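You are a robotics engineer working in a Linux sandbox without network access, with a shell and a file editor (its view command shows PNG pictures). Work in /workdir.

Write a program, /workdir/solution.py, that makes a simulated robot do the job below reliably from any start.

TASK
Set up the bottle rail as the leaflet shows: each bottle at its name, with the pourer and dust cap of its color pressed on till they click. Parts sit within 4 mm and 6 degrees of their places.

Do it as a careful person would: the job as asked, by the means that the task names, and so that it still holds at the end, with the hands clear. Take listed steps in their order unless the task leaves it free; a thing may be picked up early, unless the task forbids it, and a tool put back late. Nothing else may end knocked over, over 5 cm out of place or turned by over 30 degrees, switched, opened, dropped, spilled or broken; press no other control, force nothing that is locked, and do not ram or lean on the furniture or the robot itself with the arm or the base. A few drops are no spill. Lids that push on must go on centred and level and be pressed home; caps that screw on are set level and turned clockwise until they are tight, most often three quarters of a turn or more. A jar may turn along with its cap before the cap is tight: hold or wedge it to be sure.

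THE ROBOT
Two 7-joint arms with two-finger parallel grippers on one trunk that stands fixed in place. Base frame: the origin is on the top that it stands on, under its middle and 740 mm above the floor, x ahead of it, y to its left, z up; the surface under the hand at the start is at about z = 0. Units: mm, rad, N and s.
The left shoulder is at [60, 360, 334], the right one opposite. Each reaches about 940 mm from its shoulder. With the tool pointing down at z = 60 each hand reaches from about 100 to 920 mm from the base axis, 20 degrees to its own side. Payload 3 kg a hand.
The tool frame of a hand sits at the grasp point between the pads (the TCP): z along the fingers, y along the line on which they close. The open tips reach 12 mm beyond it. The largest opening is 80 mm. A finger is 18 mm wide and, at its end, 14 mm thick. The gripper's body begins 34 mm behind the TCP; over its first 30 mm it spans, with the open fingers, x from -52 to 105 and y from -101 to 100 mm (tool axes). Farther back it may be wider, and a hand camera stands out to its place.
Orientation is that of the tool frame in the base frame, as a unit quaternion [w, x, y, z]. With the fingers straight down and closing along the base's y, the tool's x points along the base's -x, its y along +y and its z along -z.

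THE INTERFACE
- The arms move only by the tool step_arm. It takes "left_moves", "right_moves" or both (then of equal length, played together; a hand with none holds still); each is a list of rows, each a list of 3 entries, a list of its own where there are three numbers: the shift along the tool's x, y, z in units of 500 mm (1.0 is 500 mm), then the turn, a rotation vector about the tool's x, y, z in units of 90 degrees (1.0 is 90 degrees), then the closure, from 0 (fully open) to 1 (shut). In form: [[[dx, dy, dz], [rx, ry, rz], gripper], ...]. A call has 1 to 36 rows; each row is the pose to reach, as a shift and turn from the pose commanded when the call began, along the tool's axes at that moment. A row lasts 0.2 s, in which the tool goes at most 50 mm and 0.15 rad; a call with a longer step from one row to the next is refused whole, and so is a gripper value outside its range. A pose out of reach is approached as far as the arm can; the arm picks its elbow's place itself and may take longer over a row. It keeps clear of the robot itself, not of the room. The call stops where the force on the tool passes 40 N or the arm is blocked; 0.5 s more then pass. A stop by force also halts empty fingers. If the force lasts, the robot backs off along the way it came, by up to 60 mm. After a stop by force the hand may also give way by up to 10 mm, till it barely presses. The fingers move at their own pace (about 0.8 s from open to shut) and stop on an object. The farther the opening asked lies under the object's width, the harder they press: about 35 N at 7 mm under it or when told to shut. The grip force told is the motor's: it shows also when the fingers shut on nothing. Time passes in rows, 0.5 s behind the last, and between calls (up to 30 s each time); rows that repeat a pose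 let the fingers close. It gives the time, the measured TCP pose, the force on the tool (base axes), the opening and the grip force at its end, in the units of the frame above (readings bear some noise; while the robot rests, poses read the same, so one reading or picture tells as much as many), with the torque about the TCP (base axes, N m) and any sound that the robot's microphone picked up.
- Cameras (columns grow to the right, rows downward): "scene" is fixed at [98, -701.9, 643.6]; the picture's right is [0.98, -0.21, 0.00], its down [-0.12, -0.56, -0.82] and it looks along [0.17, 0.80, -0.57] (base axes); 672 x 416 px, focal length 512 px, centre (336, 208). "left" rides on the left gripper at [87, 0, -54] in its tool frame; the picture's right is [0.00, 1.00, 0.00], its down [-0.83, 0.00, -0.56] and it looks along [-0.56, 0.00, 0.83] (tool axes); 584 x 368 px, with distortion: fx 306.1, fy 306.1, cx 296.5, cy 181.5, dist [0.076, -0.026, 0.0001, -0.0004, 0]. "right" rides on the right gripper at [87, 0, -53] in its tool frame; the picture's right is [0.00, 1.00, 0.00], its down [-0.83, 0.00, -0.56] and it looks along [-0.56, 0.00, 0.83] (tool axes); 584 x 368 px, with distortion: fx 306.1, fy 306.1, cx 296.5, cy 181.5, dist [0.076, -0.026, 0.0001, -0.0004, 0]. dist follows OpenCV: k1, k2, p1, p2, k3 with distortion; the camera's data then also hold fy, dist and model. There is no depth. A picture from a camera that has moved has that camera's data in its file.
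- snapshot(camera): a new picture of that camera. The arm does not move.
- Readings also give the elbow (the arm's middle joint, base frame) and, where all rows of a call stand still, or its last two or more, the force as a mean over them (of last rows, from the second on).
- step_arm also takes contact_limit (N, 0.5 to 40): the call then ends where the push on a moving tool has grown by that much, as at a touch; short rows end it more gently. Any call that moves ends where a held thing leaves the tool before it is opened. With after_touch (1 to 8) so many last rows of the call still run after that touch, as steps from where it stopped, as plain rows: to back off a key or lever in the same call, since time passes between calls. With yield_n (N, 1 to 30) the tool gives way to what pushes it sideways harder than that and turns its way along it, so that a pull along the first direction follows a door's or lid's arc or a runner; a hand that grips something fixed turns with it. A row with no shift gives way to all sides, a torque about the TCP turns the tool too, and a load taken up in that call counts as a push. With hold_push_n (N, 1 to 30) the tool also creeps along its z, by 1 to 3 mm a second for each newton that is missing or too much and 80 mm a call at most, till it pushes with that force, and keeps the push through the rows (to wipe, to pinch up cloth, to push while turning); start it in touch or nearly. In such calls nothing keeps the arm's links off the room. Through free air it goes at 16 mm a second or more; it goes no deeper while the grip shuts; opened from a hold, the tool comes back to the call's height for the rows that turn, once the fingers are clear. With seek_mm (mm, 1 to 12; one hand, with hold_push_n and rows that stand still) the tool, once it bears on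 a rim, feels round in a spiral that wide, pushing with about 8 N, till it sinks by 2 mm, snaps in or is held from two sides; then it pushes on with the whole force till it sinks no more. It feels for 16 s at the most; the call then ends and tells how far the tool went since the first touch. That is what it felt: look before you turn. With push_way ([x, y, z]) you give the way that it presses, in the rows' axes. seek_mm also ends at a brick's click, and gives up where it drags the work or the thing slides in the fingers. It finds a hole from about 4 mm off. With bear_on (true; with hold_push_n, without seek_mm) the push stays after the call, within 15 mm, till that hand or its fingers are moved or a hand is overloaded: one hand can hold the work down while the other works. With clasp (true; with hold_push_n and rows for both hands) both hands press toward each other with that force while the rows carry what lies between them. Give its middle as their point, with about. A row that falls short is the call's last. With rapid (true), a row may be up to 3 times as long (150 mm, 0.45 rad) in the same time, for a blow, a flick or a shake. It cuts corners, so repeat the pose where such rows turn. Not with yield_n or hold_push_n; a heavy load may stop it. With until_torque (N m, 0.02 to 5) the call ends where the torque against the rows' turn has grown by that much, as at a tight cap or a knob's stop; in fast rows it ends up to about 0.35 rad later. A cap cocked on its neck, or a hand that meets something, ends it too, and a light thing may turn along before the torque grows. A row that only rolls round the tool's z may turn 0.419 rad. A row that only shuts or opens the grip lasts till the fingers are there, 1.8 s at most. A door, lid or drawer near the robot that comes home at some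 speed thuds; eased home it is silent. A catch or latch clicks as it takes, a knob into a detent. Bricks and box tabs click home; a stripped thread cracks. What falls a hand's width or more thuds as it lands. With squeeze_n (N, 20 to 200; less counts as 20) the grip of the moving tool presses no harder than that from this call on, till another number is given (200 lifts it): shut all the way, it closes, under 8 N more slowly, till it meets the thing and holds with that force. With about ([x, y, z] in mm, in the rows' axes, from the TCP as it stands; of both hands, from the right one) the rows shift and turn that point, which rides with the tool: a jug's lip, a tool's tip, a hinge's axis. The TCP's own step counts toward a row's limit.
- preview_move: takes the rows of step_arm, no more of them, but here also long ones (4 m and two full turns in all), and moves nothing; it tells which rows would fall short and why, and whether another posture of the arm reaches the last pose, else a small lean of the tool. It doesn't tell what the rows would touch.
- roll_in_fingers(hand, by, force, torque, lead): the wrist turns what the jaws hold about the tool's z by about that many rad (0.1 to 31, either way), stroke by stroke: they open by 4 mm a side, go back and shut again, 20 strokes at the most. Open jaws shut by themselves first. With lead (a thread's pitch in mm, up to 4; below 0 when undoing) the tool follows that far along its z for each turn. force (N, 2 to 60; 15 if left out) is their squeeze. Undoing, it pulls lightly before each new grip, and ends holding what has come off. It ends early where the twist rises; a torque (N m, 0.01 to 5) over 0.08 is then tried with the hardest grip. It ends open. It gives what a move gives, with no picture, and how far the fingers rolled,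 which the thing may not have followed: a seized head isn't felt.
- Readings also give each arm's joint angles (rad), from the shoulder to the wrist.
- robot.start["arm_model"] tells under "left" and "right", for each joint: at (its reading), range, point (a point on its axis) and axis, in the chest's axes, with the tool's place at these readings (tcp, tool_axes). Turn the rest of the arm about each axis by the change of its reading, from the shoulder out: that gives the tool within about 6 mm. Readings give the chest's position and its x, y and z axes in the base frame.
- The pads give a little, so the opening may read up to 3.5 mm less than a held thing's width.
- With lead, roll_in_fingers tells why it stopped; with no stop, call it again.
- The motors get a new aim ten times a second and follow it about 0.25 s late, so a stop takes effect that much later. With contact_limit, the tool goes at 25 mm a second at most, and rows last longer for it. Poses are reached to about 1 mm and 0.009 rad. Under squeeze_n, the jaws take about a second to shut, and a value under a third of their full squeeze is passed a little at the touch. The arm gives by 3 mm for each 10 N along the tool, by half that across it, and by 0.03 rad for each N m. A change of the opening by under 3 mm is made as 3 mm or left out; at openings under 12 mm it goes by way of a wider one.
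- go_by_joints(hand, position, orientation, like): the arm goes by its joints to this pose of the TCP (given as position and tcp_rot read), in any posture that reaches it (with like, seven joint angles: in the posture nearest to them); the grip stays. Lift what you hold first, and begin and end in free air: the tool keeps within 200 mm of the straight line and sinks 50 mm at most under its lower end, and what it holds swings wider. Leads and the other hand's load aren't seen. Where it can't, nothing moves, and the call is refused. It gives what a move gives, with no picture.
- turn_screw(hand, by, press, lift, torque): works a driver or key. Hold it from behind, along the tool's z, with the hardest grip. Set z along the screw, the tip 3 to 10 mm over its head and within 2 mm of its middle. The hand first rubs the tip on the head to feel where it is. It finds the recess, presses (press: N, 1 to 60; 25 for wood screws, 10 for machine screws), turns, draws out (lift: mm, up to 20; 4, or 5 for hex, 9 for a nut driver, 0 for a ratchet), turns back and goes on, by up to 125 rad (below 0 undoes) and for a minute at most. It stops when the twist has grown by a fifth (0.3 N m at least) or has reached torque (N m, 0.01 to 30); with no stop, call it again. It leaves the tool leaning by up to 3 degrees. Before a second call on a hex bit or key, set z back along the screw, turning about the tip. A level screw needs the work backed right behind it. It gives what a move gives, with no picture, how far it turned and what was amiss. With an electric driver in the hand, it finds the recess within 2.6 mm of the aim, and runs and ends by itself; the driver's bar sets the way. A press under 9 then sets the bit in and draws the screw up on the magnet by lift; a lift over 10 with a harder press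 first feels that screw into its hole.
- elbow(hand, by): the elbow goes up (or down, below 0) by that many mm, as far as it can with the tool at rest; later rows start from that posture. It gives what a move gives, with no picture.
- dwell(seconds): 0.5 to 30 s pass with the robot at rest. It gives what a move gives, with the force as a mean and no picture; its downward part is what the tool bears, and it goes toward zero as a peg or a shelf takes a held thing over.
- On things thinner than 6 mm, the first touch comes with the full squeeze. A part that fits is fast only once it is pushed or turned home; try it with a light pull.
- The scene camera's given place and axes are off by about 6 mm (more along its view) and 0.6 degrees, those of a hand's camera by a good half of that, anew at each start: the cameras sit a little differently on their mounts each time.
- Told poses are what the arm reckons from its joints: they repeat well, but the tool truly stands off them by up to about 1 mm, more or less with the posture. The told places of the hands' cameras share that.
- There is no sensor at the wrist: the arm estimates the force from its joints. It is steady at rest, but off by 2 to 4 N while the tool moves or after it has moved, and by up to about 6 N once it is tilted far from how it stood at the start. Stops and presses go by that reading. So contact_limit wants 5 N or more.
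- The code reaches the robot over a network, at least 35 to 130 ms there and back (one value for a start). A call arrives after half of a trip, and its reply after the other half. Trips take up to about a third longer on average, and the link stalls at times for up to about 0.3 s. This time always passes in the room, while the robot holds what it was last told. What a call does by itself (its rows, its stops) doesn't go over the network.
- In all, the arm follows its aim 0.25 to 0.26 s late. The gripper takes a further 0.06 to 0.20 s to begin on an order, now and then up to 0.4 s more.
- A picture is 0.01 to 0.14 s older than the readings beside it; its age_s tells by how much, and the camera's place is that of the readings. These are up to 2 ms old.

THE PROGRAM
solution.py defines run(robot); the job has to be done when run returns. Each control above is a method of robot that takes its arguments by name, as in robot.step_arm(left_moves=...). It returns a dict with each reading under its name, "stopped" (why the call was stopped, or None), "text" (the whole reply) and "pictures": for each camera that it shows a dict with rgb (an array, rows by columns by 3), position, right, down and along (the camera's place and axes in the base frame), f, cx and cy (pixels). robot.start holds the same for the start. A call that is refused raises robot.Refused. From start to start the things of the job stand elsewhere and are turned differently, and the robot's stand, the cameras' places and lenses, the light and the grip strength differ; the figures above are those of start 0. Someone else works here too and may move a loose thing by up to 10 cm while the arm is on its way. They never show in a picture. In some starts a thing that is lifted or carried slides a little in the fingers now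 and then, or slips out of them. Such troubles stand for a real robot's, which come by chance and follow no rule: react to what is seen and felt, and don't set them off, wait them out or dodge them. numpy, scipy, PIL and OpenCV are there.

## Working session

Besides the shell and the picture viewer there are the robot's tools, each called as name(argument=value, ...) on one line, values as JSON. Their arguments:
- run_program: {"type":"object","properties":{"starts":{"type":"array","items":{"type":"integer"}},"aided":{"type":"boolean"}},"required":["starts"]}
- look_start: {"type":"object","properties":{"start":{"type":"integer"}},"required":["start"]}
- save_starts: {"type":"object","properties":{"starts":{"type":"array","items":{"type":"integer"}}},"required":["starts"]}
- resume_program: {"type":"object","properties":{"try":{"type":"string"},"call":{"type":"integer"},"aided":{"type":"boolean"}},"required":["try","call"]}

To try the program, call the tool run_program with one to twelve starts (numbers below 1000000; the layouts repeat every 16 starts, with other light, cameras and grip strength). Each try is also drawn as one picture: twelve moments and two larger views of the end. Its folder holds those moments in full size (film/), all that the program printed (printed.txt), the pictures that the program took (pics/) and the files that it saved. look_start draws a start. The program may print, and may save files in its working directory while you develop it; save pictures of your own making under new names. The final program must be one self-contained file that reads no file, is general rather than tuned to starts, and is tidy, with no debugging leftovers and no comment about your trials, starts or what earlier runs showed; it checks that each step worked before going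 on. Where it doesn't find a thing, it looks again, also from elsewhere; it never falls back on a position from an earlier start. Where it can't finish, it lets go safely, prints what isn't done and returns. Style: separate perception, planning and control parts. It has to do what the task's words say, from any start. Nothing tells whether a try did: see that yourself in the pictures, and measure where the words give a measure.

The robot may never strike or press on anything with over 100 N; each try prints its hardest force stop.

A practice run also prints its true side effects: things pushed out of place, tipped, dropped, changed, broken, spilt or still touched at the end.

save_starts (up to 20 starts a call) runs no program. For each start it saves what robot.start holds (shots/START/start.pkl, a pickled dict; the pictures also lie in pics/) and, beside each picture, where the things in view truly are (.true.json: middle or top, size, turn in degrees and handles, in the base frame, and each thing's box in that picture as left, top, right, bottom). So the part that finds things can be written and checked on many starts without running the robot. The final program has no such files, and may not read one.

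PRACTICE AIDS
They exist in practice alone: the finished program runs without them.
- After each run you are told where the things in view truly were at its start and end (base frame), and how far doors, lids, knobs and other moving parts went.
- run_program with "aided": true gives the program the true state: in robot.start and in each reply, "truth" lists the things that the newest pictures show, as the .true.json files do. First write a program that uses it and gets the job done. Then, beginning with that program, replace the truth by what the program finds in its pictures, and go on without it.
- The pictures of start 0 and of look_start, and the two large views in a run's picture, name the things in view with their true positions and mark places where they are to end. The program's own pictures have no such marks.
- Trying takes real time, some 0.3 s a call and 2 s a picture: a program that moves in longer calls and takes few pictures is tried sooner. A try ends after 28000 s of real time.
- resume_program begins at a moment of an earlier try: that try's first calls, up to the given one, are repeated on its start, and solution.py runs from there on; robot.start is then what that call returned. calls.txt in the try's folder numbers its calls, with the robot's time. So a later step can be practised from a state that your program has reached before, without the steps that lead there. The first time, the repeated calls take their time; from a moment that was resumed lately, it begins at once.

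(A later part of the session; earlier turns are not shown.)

View /workdir/runs/039_start80/film.png

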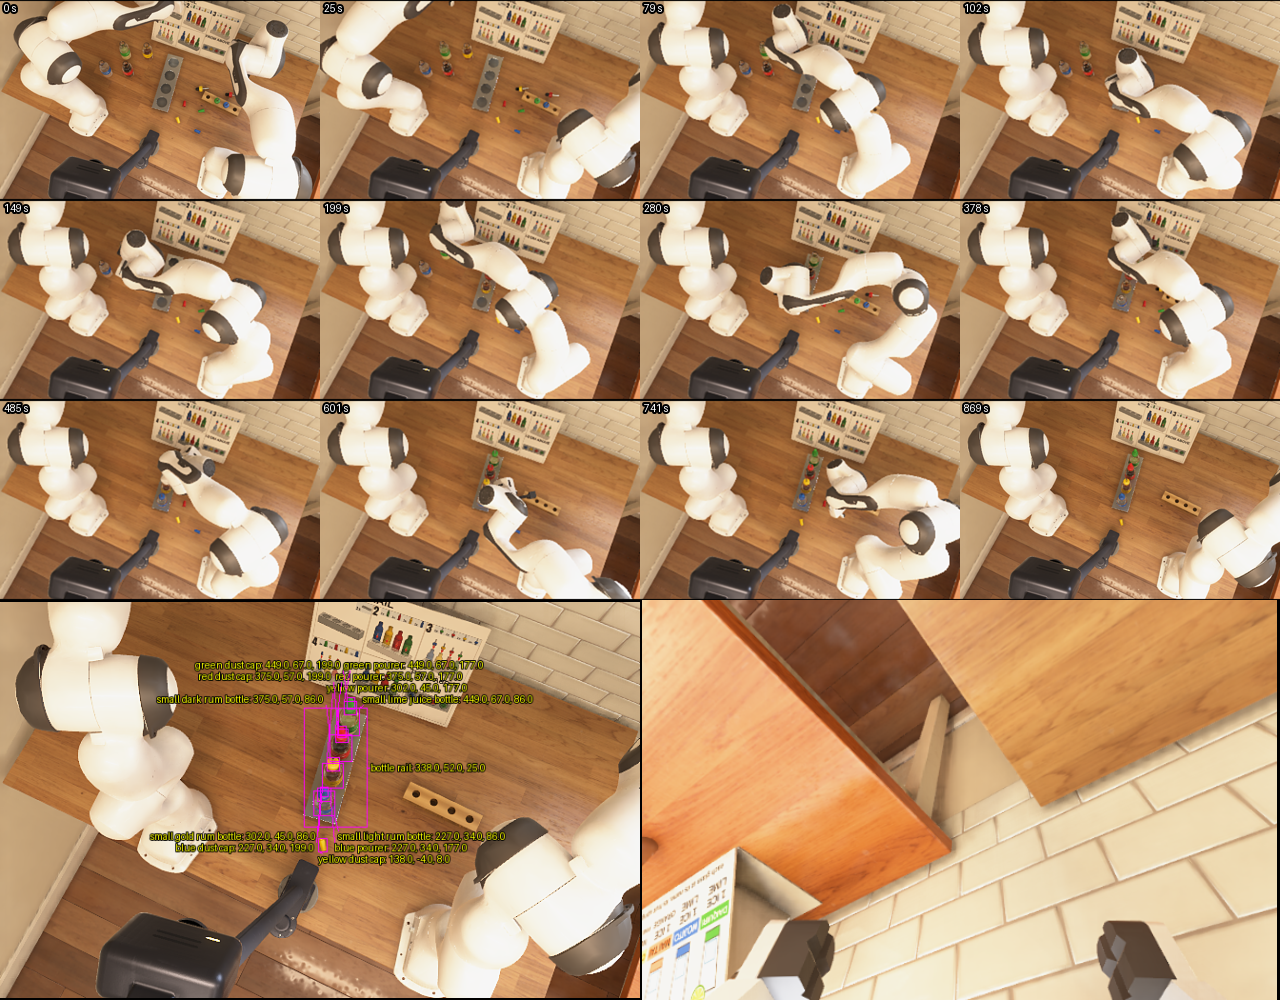

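```bash
cd /workdir; wc -l src/*.py; cat src/plan.py
```

```text
   216 src/ctl.py
   553 src/job.py
   131 src/kin.py
    45 src/obst.py
   315 src/p1_common.py
   435 src/plan.py
   187 src/see1.py
    22 src/see2.py
   238 src/see3.py
   139 src/see4.py
  2281 total
# For each kind: the heights at which the fingers may hold it with what each costs, and the leans.
GRASP_HEIGHTS = {"bottle": {143: 0.0}, "pourer": {30: 0.0, 38: 0.3, 51: 1.5}, "cap": {19: 0.0}}
GRASP_LEANS = {
    "bottle": (0, 15, -15, 30, -30, 45, -45, 60, -60, 75),
    "pourer": (0, 15, 30, 45, -15, -30, -45),
    "cap": (0, 15, -15, -30, -38),
}
# How far a part's top may lean towards the camera, before the fingers hide the part and its seat.
MOST_BACK_SLANT = {"bottle": 0.55, "pourer": 0.8, "cap": 0.3}
# Where the finger tips bear on a part to press it home: the height on it, and their opening.
PRESS_SPOTS = {"pourer": (36.0, 15.0), "cap": (31.5, 0.0)}
FINGERTIP = 12.0
# By how much the fingers open wider than the part; less on a hand that is tipped sideways over the table.
FINGER_ROOM, TIGHT_ROOM = (20.0, 13.0, 8.0, 4.5), (7.0, 4.5)
TRAVEL_HEIGHT = 340.0
APPROACH = 95.0
RISES = (70.0, 140.0, 210.0, 280.0)
BOTTLE_TILT = 0.4
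AZIMUTHS = np.radians(np.arange(0, 360, 10))


def shortfall(value, least, ample):
    """A cost that is 0 from ample up, grows to 1 at least and is infinite below that."""
    return np.where(value < least, np.inf, np.clip((ample - value) / (ample - least), 0, 1) ** 2)


def lowest_tcp(lean):
    """The least height of the TCP at which the corners of the finger tips stay off the table."""
    return max(FINGERTIP * np.cos(lean) + 9 * abs(np.sin(lean)) + 1.4, 15.5)


def straight_line(start, end, step):
    """Poses after start, up to end, at most that many mm apart, a radian counting as 320 mm."""
    distance, angle = start.gap(end)
    count = int(max(distance, angle * 320) / step) + 1
    return [start.towards(end, (index + 1) / count) for index in range(count)]


def backed_off(pose, distance):
    return pose.shifted(-distance * pose.rotation[:, 2])


def way_up(pose):
    """Poses straight above one, the first high enough for a joint move."""
    return [pose.shifted(rise * UP) for rise in np.arange(APPROACH, max(TRAVEL_HEIGHT - pose.position[2], 130), 50)]


def width_in_fingers(held):
    """The opening that a part, given in the tool's axes, takes up."""
    points = held.surface()
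    between = (np.abs(points[:, 0]) < 12) & (points[:, 2] > -7) & (points[:, 2] < 15)
    return 2 * float(np.abs(points[between, 1]).max(initial=0.0))


def seated_pose(held, seat, rotation):
    """The tool pose, turned about as given, that stands the held part upright on the seat."""
    rotation = turn_between(rotation @ held.axis, UP) @ rotation
    return Pose(seat - rotation @ held.pose.position, rotation)


def viewing_pose(eye, target, azimuth, mount):
    """The tool pose that puts the camera at eye, looking at the target, its top towards the azimuth."""
    rotation = turn_between(-UP, unit(target - eye)) @ tool_rotation(azimuth) @ turn_z(-np.pi / 2)
    return Pose(eye, rotation).carry(mount.relative(ORIGIN))


@dataclass(frozen=True)
class Grasp:
    """A way to take a part. For one that lies, the azimuth counts from that of its axis.

    With a setback, the leaning fingers stop that much short of the axis' point at that height.
    With a roll, the hand is tipped sideways, to keep its wide body off something tall.
    """
    azimuth: float
    lean: float
    height: float
    setback: float = 0.0
    roll: float = 0.0

    def pose(self, part):
        azimuth = self.azimuth + (0 if part.standing else part.azimuth)
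        position = part.point(self.height) - self.setback * np.sign(self.lean) * direction(azimuth)
        rotation, lowest = tool_rotation(azimuth, self.lean), lowest_tcp(self.lean)
        if self.roll:
            rotation = rotation @ turn_by([self.roll, 0.0, 0.0])
            width = width_in_fingers(part.at(Pose(position, rotation).relative(part.pose)))
            corners = np.concatenate([box_corners(box) for box in finger_boxes(width + TIGHT_ROOM[0])])
            lowest = 1.4 - (corners @ rotation[2]).min()
        upward = UP - rotation[2, 1] * rotation[:, 1]
        return Pose(position + upward / upward[2] * max(part.level + lowest - position[2], 0.0), rotation)

    def hold(self, part):
        """The part in the tool's axes, once it is taken."""
        return part.at(self.pose(part).relative(part.pose))

    def doubt(self, failed):
        """What it costs that grasps like this one have failed."""
        return 0.7 * sum(abs(other.lean - self.lean) < 0.1 for other in failed)


@dataclass
class Visit:
    """A goal for the tool, with the straight ways by which it comes and leaves.

    Both ways are listed from the goal outward, and may be cut short after their first pose.
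    The joint waypoints lead to the outer end of the way in; posture is the arm's after leaving.
    """
    goal: Pose
    way_in: list
    way_out: list
    cost: float = 0.0
    opening: float = 80.0
    grasp: Grasp = None
    waypoints: list = None
    posture: np.ndarray = None


class Planner:
    """Plans for one arm as it stands, among the things and beside the rest of the robot."""

    def __init__(self, kinematics, joints, scene, robot_surface, held=None, barred=()):
        self.kinematics, self.joints, self.held, self.barred = kinematics, joints, held, barred
        self.scene, self.robot_surface = scene, robot_surface
        floor = 0.0 if scene.rail and scene.leaflet else LEAFLET_SIZE[2]
        self.obstacles = Obstacles(scene.surface() + [robot_surface], floor)

    def later(self, joints, scene, held=None):
        return Planner(self.kinematics, joints, scene, self.robot_surface, held, self.barred)

    # ---- Postures and joint moves

    def posture_cost(self, joints):
        """The cost of postures (..., 7) for being near a limit, the arm itself, a thing or a barred one."""
        arm, flat = self.kinematics, joints.reshape(-1, 7)
        balls = arm.balls(flat)
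        gaps = self.obstacles.ball_clearance(balls[:, arm.ARM_BALLS], arm.ball_radii[arm.ARM_BALLS])
        cost = (shortfall(arm.limit_margin(flat), 0.07, 0.45) + shortfall(arm.self_clearance(balls), 6, 45)
                + shortfall(gaps, 10, 70))
        for barred in self.barred:
            hand_away = np.linalg.norm(balls - arm.balls(barred), axis=-1)[:, arm.HAND_BALLS].max(axis=1)
            cost += 3 * (shortfall(np.linalg.norm(flat - barred, axis=1), 0.15, 0.7)
                         + shortfall(np.maximum(hand_away, 25), 25, 70))
        return cost.reshape(joints.shape[:-1])

    def clearances(self, joints):
        """For postures (n, 7): the gap of the arm and its load to the things, and to itself."""
        arm, held = self.kinematics, self.held
        balls = arm.balls(joints)
        gaps = self.obstacles.ball_clearance(balls[:, arm.MOVING_BALLS], arm.ball_radii[arm.MOVING_BALLS])
        if held:
            rotations, origins = arm.links(joints)
            heights = np.linspace(0, held.shape.length, 6)
            centres = origins[:, 6:] + np.einsum("nij,bj->nbi", rotations[:, 6], held.point(heights[:, None]))
            gaps = np.minimum(gaps, self.obstacles.ball_clearance(centres, held.shape.radius_at(heights)))
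            if held.kind == "bottle":
                gaps[(rotations[:, 6] @ held.axis)[:, 2] < np.cos(BOTTLE_TILT)] = -np.inf
        return gaps, arm.self_clearance(balls)

    def leg_is_clear(self, start, end):
        """Whether a joint move keeps its distance, which may be less only near a tight end."""
        shares = np.linspace(0, 1, 8 + int(np.abs(end - start).max() * 12))[:, None]
        joints = start + shares * (end - start)
        tcps = self.kinematics.links(joints)[1][:, 6]
        astray = np.linalg.norm(tcps - tcps[0] - shares * (tcps[-1] - tcps[0]), axis=1)
        if astray.max() > 150 or tcps[:, 2].min() < tcps[[0, -1], 2].min() - 30:
            return False
        gaps, inner = self.clearances(joints)
        needed = np.minimum(*(gaps[end] - 3 + 0.15 * np.linalg.norm(tcps - tcps[end], axis=1) for end in (0, -1)))
        return bool((gaps > np.minimum(needed, 40)).all() and inner.min() > min(8, inner[0] - 2, inner[-1] - 2))

    def roadmap(self, end, seed):
        """Postures to pass on the way to end: straight over both ends, and spread where there is much room."""
        arm, random = self.kinematics, np.random.default_rng(seed)
        shares = random.uniform(-0.15, 1.15, (500, 1)).clip(0, 1)
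        joints = (self.joints + shares * (end - self.joints)
                  + random.normal(0, 1, (500, 7)) * random.uniform(0.1, 0.6, (500, 1)))
        if self.held and self.held.kind == "bottle":
            rotations, origins = (frames[:, 6] for frames in arm.links(joints))
            upright = Pose(origins, turn_between(rotations @ self.held.axis, UP) @ rotations)
            joints = arm.follow(joints, [upright, upright])[:, -1]
        gaps, inner = self.clearances(joints)
        spread = joints[(gaps > 55) & (inner > 15) & (arm.limit_margin(joints) > 0.15)][:60]
        over = np.concatenate([arm.follow(posture, [arm.pose(posture).shifted(rise * UP) for rise in RISES])[0]
                               for posture in (self.joints, end)])
        return np.vstack([spread, over[arm.limit_margin(over) > 0.1]])

    def joint_way(self, end, attempts=1):
        """Postures that lead clear of everything to end, or None."""
        if self.leg_is_clear(self.joints, end):
            return [end]
        return next(filter(None, (self.way_over(self.roadmap(end, seed), end) for seed in range(attempts))), None)

    def way_over(self, roadmap, end):
        """The shortest clear way to end that passes only postures of the roadmap, or None."""
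        nodes = np.vstack([end, self.joints, roadmap])
        lengths, clear = np.linalg.norm(nodes[:, None] - nodes, axis=-1) + 0.6, set()
        for _ in range(200):
            onward = dijkstra(lengths, indices=0, return_predecessors=True)[1]
            if onward[1] < 0:
                break
            path = [1]
            while path[-1]:
                path.append(onward[path[-1]])
            for leg in zip(path, path[1:]):
                if leg not in clear and not self.leg_is_clear(*nodes[list(leg)]):
                    lengths[leg] = lengths[leg[::-1]] = 0.0
                    break
                clear.add(leg)
            else:
                return list(nodes[path[1:]])
        return None

    def along(self, postures, way):
        """How far each posture best goes along a way: the cost, the count of poses, the last posture."""
        track = self.kinematics.follow(postures, way)
        costs = np.maximum.accumulate(self.posture_cost(track), axis=1) + 0.25 * np.arange(len(way))[::-1]
        ends = costs.argmin(axis=1)
        return costs.min(axis=1), ends + 1, track[np.arange(len(track)), ends]

    def cheapest(self, visits, limit=np.inf):
        """The visit that the arm does best, with its ways and waypoints settled, or None."""
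        ranked, best = [], None
        for visit in visits:
            postures = self.kinematics.postures(visit.goal) if visit.cost < limit else []
            if len(postures):
                fixed = (visit.cost + 0.1 * np.linalg.norm(postures - self.joints, axis=1)
                         + 0.15 * np.abs(postures[:, 2]))
                own = self.posture_cost(postures)
                order = [index for index in np.argsort(fixed + own)[:30:3] if fixed[index] + own[index] < limit]
                if order:
                    ranked.append(((fixed + own)[order[0]], visit, postures[order], fixed[order], own[order]))
        for bound, visit, postures, fixed, own in sorted(ranked, key=lambda entry: entry[0])[:12]:
            if bound >= limit - 0.05:
                break
            cost_in, count_in, entries = self.along(postures, visit.way_in)
            cost_out, count_out, exits = self.along(postures, visit.way_out)
            costs = fixed + np.maximum(own, np.maximum(cost_in, cost_out))
            for index in np.argsort(costs)[:2]:
                waypoints = costs[index] < limit and self.joint_way(entries[index])
                if waypoints:
                    limit = costs[index]
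                    best = replace(visit, cost=limit, waypoints=waypoints, posture=exits[index],
                                   way_in=visit.way_in[:count_in[index]], way_out=visit.way_out[:count_out[index]])
                    break
        return best

    def plan_pose(self, poses):
        """The best visit to any one of some poses in free air."""
        costs = [float(shortfall(self.obstacles.body_clearance([pose]), 25, 60)) for pose in poses]
        return self.cheapest([Visit(pose, [pose], [pose], cost) for pose, cost in zip(poses, costs)])

    # ---- Taking and placing

    def hand_visit(self, goal, way_in, way_out, held):
        """A visit at which the fingers open round the part, costed for their room and the hand's."""
        poses = [goal] + straight_line(goal, way_in[0], 22) + straight_line(goal, way_out[0], 22)
        cost = float(shortfall(self.obstacles.body_clearance(poses), 5, 25))
        if not np.isfinite(cost):
            return Visit(goal, way_in, way_out, cost)
        tipped = abs(goal.rotation[2, 1]) > 0.1 and goal.position[2] < 40
        openings = np.clip(width_in_fingers(held) + np.array(TIGHT_ROOM if tipped else FINGER_ROOM), 12.5, 80)
        gaps = np.array([self.obstacles.box_clearance(poses, finger_boxes(opening)) for opening in openings])
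        costs = 0.3 * np.arange(len(openings)) + 3.5 * shortfall(gaps, -1.5, 8) ** 1.5
        opening = float(openings[costs.argmin()])

        def free(pose):
            return min(self.obstacles.body_clearance([pose]),
                       self.obstacles.box_clearance([pose], finger_boxes(opening))) > 15

        way_in, way_out = (way[:1] + list(takewhile(free, way[1:])) for way in (way_in, way_out))
        return Visit(goal, way_in, way_out, cost + float(costs.min()), opening)

    def taking(self, part, grasp):
        goal = grasp.pose(part)
        hover = backed_off(goal, APPROACH)
        way_in = [hover] + [hover.shifted(rise * UP) for rise in np.arange(50, 260 - hover.position[2], 50)]
        way_out = way_up(goal) if part.standing else way_in
        return replace(self.hand_visit(goal, way_in, way_out, grasp.hold(part)), grasp=grasp)

    def letting_go(self, goal):
        return self.hand_visit(goal, way_up(goal), way_up(goal), self.held)

    def plan_place(self, limit=np.inf):
        """The visit that puts the held part on its seat, or None."""
        seat, upright = self.scene.seat(self.held), turn_between(self.held.axis, UP)
        goals = [seated_pose(self.held, seat, turn_z(azimuth) @ upright) for azimuth in AZIMUTHS]
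        return self.cheapest([self.letting_go(goal) for goal in goals], limit)

    def plan_press(self, part):
        """The visit that sets the finger tips from above on a part that sits on its seat, or None."""
        height, opening = PRESS_SPOTS[part.kind]
        beside, visits = self.later(self.joints, self.scene.without(part)), []
        for azimuth, lean in product(AZIMUTHS[::2], np.radians([0, 15, -15, 30, -30])):
            goal = backed_off(Pose(part.point(height), tool_rotation(azimuth, lean)), FINGERTIP)
            visit = beside.hand_visit(goal, way_up(goal), way_up(goal), part.at(goal.relative(part.pose)))
            visits.append(replace(visit, cost=visit.cost + 3 * abs(lean), opening=opening))
        return self.cheapest(visits)

    def plan_take(self, part, limit=np.inf, failed=()):
        """The visit that takes the part so that it can then be put on its seat, or None."""
        scene, best = self.scene.without(part), None
        beside = self.later(self.joints, scene)
        for cost, grasps in grasp_groups(part, failed):
            if cost + 0.4 >= limit:
                break
            take = self.cheapest([beside.taking(part, grasp) for grasp in grasps], limit - cost)
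            place = take and self.later(take.posture, scene, take.grasp.hold(part)).plan_place(
                limit - cost - take.cost)
            if place:
                limit = cost + take.cost + place.cost
                best = replace(take, cost=limit)
        return best

    def plan_grab(self, part, limit=np.inf, failed=()):
        """The visit that takes the part in any way, a lying one even across its axis, or None."""
        beside = self.later(self.joints, self.scene.without(part))
        for grasps in (loose_grasps(part), end_grasps(part), rolled_grasps(part)):
            visits = []
            for cost, grasp in grasps:
                cost += grasp.doubt(failed)
                if cost < limit and fits_hand(part, grasp):
                    visit = beside.taking(part, grasp)
                    visits.append(replace(visit, cost=visit.cost + cost))
            best = self.cheapest(visits, limit)
            if best:
                return best
        return None

    def plan_put_down(self, part, limit=np.inf):
        """The visit that puts the held part down, to rest like the given one, or None."""
        return self.cheapest([self.letting_go(part.pose.carry(self.held.pose.relative(ORIGIN)))], limit)

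    def plan_release(self, as_it_lay):
        """The visit that gets rid of the held part: where and as it lay, or else on a free spot."""
        visit = self.plan_put_down(as_it_lay, 3.0)
        rotations = [as_it_lay.pose.rotation @ self.held.pose.rotation.T]
        if self.held.kind != "bottle":
            rotations.append(tool_rotation(0.0))
        for rotation, spot in product(rotations, self.free_spots(as_it_lay.middle)):
            if visit:
                break
            lowest = lowest_tcp(angle_between(rotation[:, 2], -UP))
            height = max(-(self.held.surface() @ rotation[2]).min(), lowest)
            visit = self.cheapest([self.letting_go(Pose(np.r_[spot, height], turn_z(azimuth) @ rotation))
                                   for azimuth in AZIMUTHS[::2]])
        return visit

    def way_clear(self, tool):
        """A short step that gives the hand more room, or None. From among things, only up or back."""
        now = self.clearances(self.joints)[0][0]
        steps = [tool.shifted(30 * UP), backed_off(tool, 30)]
        if now > -8:
            steps += [tool.shifted(30 * direction(azimuth)) for azimuth in AZIMUTHS[::6]]
        postures = np.array([self.kinematics.follow(self.joints, [pose])[0, 0] for pose in steps])
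        gaps = np.where(self.kinematics.limit_margin(postures) > 0, self.clearances(postures)[0], -np.inf)
        gaps[0] += 10
        return steps[gaps.argmax()] if now < 30 and np.isfinite(gaps.max()) else None

    def free_spots(self, near, count=10):
        """Places on the table with much room round them, in reach and not too close to the robot."""
        spots = lattice(np.arange(230, 600, 20.0), np.arange(-450, 451, 20.0))
        low = self.obstacles.points[self.obstacles.points[:, 2] < 250, :2]
        worth = (np.minimum(cKDTree(low).query(spots)[0], 140) - 0.06 * np.linalg.norm(spots - near[:2], axis=1)
                 - 0.4 * np.maximum(310 - spots[:, 0], 0)
                 - np.maximum(np.linalg.norm(spots - self.kinematics.shoulder[:2], axis=1) - 730, 0))
        for _ in range(count):
            spot = spots[worth.argmax()]
            worth[np.linalg.norm(spots - spot, axis=1) < 90] = -np.inf
            yield spot


def plan_move_aside(part, carrier, takers):
    """Where and how turned the carrier best puts the part down, so that one of the takers can seat it."""
    best, limit = None, np.inf
    for spot in carrier.free_spots(part.middle):
        for turn in np.radians([0, 45, -45, 90, -90, 135, -135, 180]):
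            position = np.r_[spot, part.pose.position[2] - part.level]
            moved = part.at(Pose(position, turn_z(turn) @ part.pose.rotation))
            put = carrier.plan_put_down(moved, min(limit, 3.0))
            for taker in takers if put else ():
                take = taker.later(taker.joints, taker.scene.with_part(moved)).plan_take(moved, min(limit, 4.0))
                if take and take.cost + put.cost < limit:
                    best, limit = moved, take.cost + put.cost
            if limit < 3.2:
                return best
        if best:
            return best
    return None


def fits_hand(part, grasp):
    return Obstacles([part.surface()]).box_clearance([grasp.pose(part)], HAND_BOXES) > 2.0


def grasp_groups(part, failed):
    """Grasps of the part, in groups that hold it alike, with what each hold costs; best first."""
    sides, groups = [AZIMUTHS] if part.standing else [[0.0], [np.pi]], []
    for lean, azimuths, (height, cost) in product(np.radians(GRASP_LEANS[part.kind]), sides,
                                                  GRASP_HEIGHTS[part.kind].items()):
        grasps = [Grasp(azimuth, lean, height) for azimuth in azimuths]
        axis = grasps[0].hold(part).axis
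        slant = np.arctan2(-axis[0], -axis[2])
        if -MOST_BACK_SLANT[part.kind] < slant < 1.75 and fits_hand(part, grasps[0]):
            cost += 0.3 * abs(lean) + 0.5 * slant ** 2 + max(-slant - 0.3, 0) + grasps[0].doubt(failed)
            groups.append((cost, grasps))
    return sorted(groups, key=lambda group: group[0])


def loose_grasps(part):
    """Grasps that will do for moving the part aside, with what each costs."""
    leans = GRASP_LEANS[part.kind] if part.standing else (0, 12, 20, -20, -35, -45)
    holds = [(height, 0.0, cost) for height, cost in GRASP_HEIGHTS[part.kind].items()]
    if part.kind == "cap":
        holds = [(16, 0.0, 0.0), (16, 8.0, 0.7)]
    for azimuth, lean, (height, setback, cost) in product(np.radians(np.arange(0, 360, 15)), np.radians(leans), holds):
        twist = 0.0 if part.standing else np.arcsin(abs(np.sin(azimuth)))
        if twist < 0.6 or part.kind == "cap":
            yield cost + abs(np.sin(2 * twist)) + twist + 0.3 * abs(lean), Grasp(azimuth, lean, height, setback)


def end_grasps(part):
    """Grasps of a lying pourer by its two ends, with the hand tipped towards its slope."""
    if part.kind == "pourer" and not part.standing:
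        for side, lean in product((1, -1), np.radians([0, 12, -12, 20, -20, -30, -40])):
            yield 2.0 + abs(lean), Grasp(side * np.pi / 2, lean, part.shape.length / 2, roll=0.6 * side * part.axis[2])


def rolled_grasps(part):
    """The last resort for a lying pourer: grasps with the hand tipped sideways that still reach round it."""
    if part.kind == "pourer" and not part.standing:
        for (cost, grasp), roll in product(loose_grasps(part), np.radians([12, -12, 20, -20])):
            grasp = replace(grasp, roll=roll)
            depth = grasp.hold(part).point(grasp.height)[2]
            if depth < 7.5:
                yield cost + 2.0 + 2 * abs(roll) + 0.1 * depth, grasp
```

```bash
cd /workdir; cat src/obst.py; cat src/kin.py
```

```text
class Obstacles:
    """What an arm has to keep off: points on the things, a floor and the two walls."""

    BACK_WALL, LEFT_WALL = 750.0, 790.0

    def __init__(self, points, floor=0.0):
        self.points, self.floor = np.concatenate(points), floor
        self.tree = cKDTree(self.points)

    def room_clearance(self, points):
        return np.minimum(points[..., 2] - self.floor, np.minimum(self.BACK_WALL - points[..., 0],
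                                                                  self.LEFT_WALL - points[..., 1]))

    def ball_clearance(self, centres, radii):
        """The least gap of each set of balls (..., b, 3)."""
        distances = self.tree.query(centres, distance_upper_bound=150)[0]
        return (np.minimum(distances, self.room_clearance(centres)) - radii).min(axis=-1)

    def box_clearance(self, poses, boxes):
        """The least gap of boxes in the tool's axes, over the poses."""
        boxes, least = np.array(boxes, float), 40.0
        low, high = boxes[:, 0].min(axis=0) - least, boxes[:, 1].max(axis=0) + least
        near = self.points[np.linalg.norm(self.points[:, :2] - poses[0].position[:2], axis=1) < 300]
        local = np.concatenate([pose.to_local(near) for pose in poses])
        local = local[((local > low) & (local < high)).all(axis=1), None]
        beyond = np.maximum(boxes[:, 0] - local, local - boxes[:, 1])
        gaps = np.linalg.norm(np.maximum(beyond, 0), axis=-1) + np.minimum(beyond.max(axis=-1), 0)
        return float(gaps.min(initial=least))

    def body_clearance(self, poses):
        corners = np.concatenate([box_corners(box) for box in HAND_BOXES])
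        room = min(self.room_clearance(pose.to_base(corners)).min() for pose in (poses[0], poses[-1]))
        return min(self.box_clearance(poses, HAND_BOXES), float(room))


def stand_surface(shoulders):
    """Points round the robot's mast, which leans backward, and round the feet of its arms."""
    points = [circle(np.array([-0.15 * height, 0, height]), 60 if height < 135 else 32, 18)
              for height in range(0, 800, 15)]
    for shoulder in shoulders:
        foot = shoulder * [1, 1, 0]
        points += [circle(foot + height * UP, np.interp(height, (65, 110), (98, 80)), 72)
                   for height in range(0, 250, 8)]
        points.append(box_surface((120, 190, 70), 15) + foot - [100, 0, 0])
    return np.concatenate(points)
KEEP_OFF = 27.0


class Kinematics:
    """Forward and inverse kinematics of one arm, and the balls that enclose its links."""

    # Link, centre in the link's axes (y towards the robot's middle), radius.
    LINK_BALLS = (
        (0, 0, 62, 0, 62), (0, 0, -62, 0, 62), (0, 0, 0, -70, 80),
        (1, 0, 0, 70, 72), (1, 0, 0, 140, 60),
        (2, 0, 0, 205, 60), (2, 45, 0, 265, 66), (2, 82, 52, 316, 58), (2, 82, -52, 316, 58),
        (3, -45, 0, 50, 66), (3, -82, 0, 110, 58),
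        (4, 0, 5, -225, 55), (4, 0, 40, -165, 45), (4, 0, 72, -110, 40), (4, 0, 82, -55, 44),
        (4, 0, 80, 0, 52),
        (5, 0, 0, 0, 54), (5, -44, 0, 0, 52), (5, -88, 0, -40, 50), (5, -88, 0, 15, 48),
        (6, 0, 0, -130, 52), (6, 0, 55, -130, 42), (6, 0, -55, -130, 42),
        (6, 0, 0, -66, 42), (6, 0, 42, -64, 36), (6, 0, -42, -64, 36), (6, 0, 78, -64, 36),
        (6, 0, -78, -64, 36), (6, 55, 0, -76, 20), (6, 91, 0, -55, 23), (6, -40, 0, -52, 26),
        (6, 0, 42, -10, 27), (6, 0, -42, -10, 27), (6, 0, 0, -10, 24),
    )
    MOVING_BALLS, ARM_BALLS, HAND_BALLS = slice(5, None), slice(5, -11), slice(-11, None)

    def __init__(self, model, chest):
        points, axes = np.array(model["point"]), unit(np.array(model["axis"]))
        points = np.vstack([points, model["tcp"]])
        for joint, angle in enumerate(model["at"]):
            undo = turn_by(-angle * axes[joint])
            points[joint + 1:] = (points[joint + 1:] - points[joint]) @ undo.T + points[joint]
            axes[joint + 1:] = axes[joint + 1:] @ undo.T
        self.signs = np.sign(axes.sum(axis=1))
        self.limits = np.array(model["range"])
        self.shoulder = points[0] + chest
        in_plane = np.array([1.0, 0.0, 1.0])
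        self.upper = (points[3] - points[0]) * in_plane
        self.fore = (points[4] - points[3]) * in_plane
        self.wrist_offset, _, self.tool_length = points[7] - points[4]

        balls = np.array(self.LINK_BALLS, float)
        self.ball_links = balls[:, 0].astype(int)
        self.ball_centres = balls[:, 1:4] * [1.0, -np.sign(self.shoulder[1]), 1.0]
        self.ball_radii = balls[:, 4]
        first, second = np.meshgrid(self.ball_links, self.ball_links, indexing="ij")
        in_hand = np.arange(len(balls)) >= len(balls) + self.HAND_BALLS.start
        on_forearm = (first == 4) & (self.ball_centres[:, 2:] < -100)
        self.ball_pairs = np.nonzero(((first <= 1) & (second >= 4) & ~on_forearm.T)
                                     | (((first <= 3) | on_forearm) & in_hand))
        self.pair_spans = (self.ball_radii[:, None] + self.ball_radii + 14.0 * (first <= 1))[self.ball_pairs]

    def links(self, joints):
        """Rotations (n, 7, 3, 3) and origins (n, 7, 3) of the links; the last is the tool."""
        angles = np.atleast_2d(joints) * self.signs
        rotations, rotation = [], np.eye(3)
        for joint in range(7):
            rotation = rotation @ (turn_y if joint % 2 else turn_z)(angles[:, joint])
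            rotations.append(rotation)
        shoulder = np.broadcast_to(self.shoulder, (len(angles), 3))
        elbow = shoulder + rotations[2] @ self.upper
        wrist = elbow + rotations[3] @ self.fore
        tcp = wrist + rotations[5] @ [self.wrist_offset, 0.0, self.tool_length]
        return np.stack(rotations, 1), np.stack([shoulder] * 3 + [elbow, wrist, wrist, tcp], 1)

    def pose(self, joints):
        rotations, origins = self.links(joints)
        return Pose(origins[0, 6], rotations[0, 6])

    def balls(self, joints):
        rotations, origins = self.links(joints)
        return origins[:, self.ball_links] + np.einsum(
            "nbij,bj->nbi", rotations[:, self.ball_links], self.ball_centres)

    def surface(self, joints):
        """Points round the links, as far out as the robot keeps its other arm."""
        spokes = np.concatenate([circle(np.sin(rise) * UP, np.cos(rise), int(1 + 18 * np.cos(rise)))
                                 for rise in np.radians(np.arange(-80, 81, 20))])
        balls = self.balls(joints)[0, :, None] + (self.ball_radii[:, None, None] + KEEP_OFF) * spokes
        return balls.reshape(-1, 3)

    def self_clearance(self, balls):
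        first, second = self.ball_pairs
        return (np.linalg.norm(balls[:, first] - balls[:, second], axis=-1) - self.pair_spans).min(axis=1)

    def limit_margin(self, joints):
        return np.minimum(joints - self.limits[:, 0], self.limits[:, 1] - joints).min(axis=-1)

    def postures(self, pose, last_joint=None):
        """Joint angles (n, 7) within the limits that reach the pose, over the last joint's range."""
        if last_joint is None:
            last_joint = np.arange(*self.limits[6], 0.08)
        q7 = np.tile(last_joint * self.signs[6], 4)
        wrist_side = np.repeat([1.0, 1.0, -1.0, -1.0], len(last_joint))
        shoulder_side = np.repeat([1.0, -1.0, 1.0, -1.0], len(last_joint))
        link6 = pose.rotation @ turn_z(-q7)
        reach = pose.position - link6 @ [self.wrist_offset, 0.0, self.tool_length] - self.shoulder
        upper, fore = np.linalg.norm(self.upper), np.linalg.norm(self.fore)
        with np.errstate(invalid="ignore"):
            q4 = (np.arccos(((reach ** 2).sum(1) - upper ** 2 - fore ** 2) / (2 * upper * fore))
                  + np.arctan2(self.upper[0], self.upper[2]) - np.arctan2(self.fore[0], self.fore[2]))
            in4 = turn_y(-q4) @ self.upper + self.fore
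            in6 = np.einsum("nji,nj->ni", link6, reach)
            q6 = (wrist_side * np.arccos(in4[:, 2] / np.hypot(in6[:, 0], in6[:, 2]))
                  - np.arctan2(in6[:, 0], in6[:, 2]))
            in5 = np.einsum("nij,nj->ni", turn_y(q6), in6)
            q5 = np.arctan2(in4[:, 1], in4[:, 0]) - np.arctan2(in5[:, 1], in5[:, 0])
            link3 = link6 @ turn_y(-q6) @ turn_z(-q5) @ turn_y(-q4)
            q2 = shoulder_side * np.arccos(np.clip(link3[:, 2, 2], -1.0, 1.0))
            q1 = np.arctan2(shoulder_side * link3[:, 1, 2], shoulder_side * link3[:, 0, 2])
            q3 = np.arctan2(shoulder_side * link3[:, 2, 1], -shoulder_side * link3[:, 2, 0])
            joints = np.stack([q1, q2, q3, q4, q5, q6, q7], 1) * self.signs
            middle = self.limits.mean(axis=1)
            joints = (joints - middle + np.pi) % (2 * np.pi) - np.pi + middle
            return joints[self.limit_margin(joints) > 0]

    def follow(self, joints, poses):
        """Postures (n, m, 7) that go from n postures through m near poses with the least motion."""
        joints, track = np.array(joints, float, ndmin=2), []
        for pose in poses:
            for _ in range(3):
                rotations, origins = self.links(joints)
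                axes = np.stack([rotations[:, j, :, 1 if j % 2 else 2] for j in range(7)], 1)
                axes *= self.signs[:, None]
                levers = (origins[:, 6:] - origins) / 300.0
                jacobian = np.concatenate([np.cross(axes, levers), axes], -1)
                rest = pose.rotation @ rotations[:, 6].transpose(0, 2, 1)
                error = np.c_[(pose.position - origins[:, 6]) / 300.0,
                              Rotation.from_matrix(rest).as_rotvec()]
                damped = jacobian.transpose(0, 2, 1) @ jacobian + 1e-3 * np.eye(6)
                step = (jacobian @ np.linalg.solve(damped, error[..., None]))[..., 0]
                joints = joints + np.clip(step, -0.5, 0.5)
            missed = np.linalg.norm(self.links(joints)[1][:, 6] - pose.position, axis=1) > 2.0
            track.append(np.where(missed[:, None], 9.0, joints))
        return np.stack(track, 1)
```

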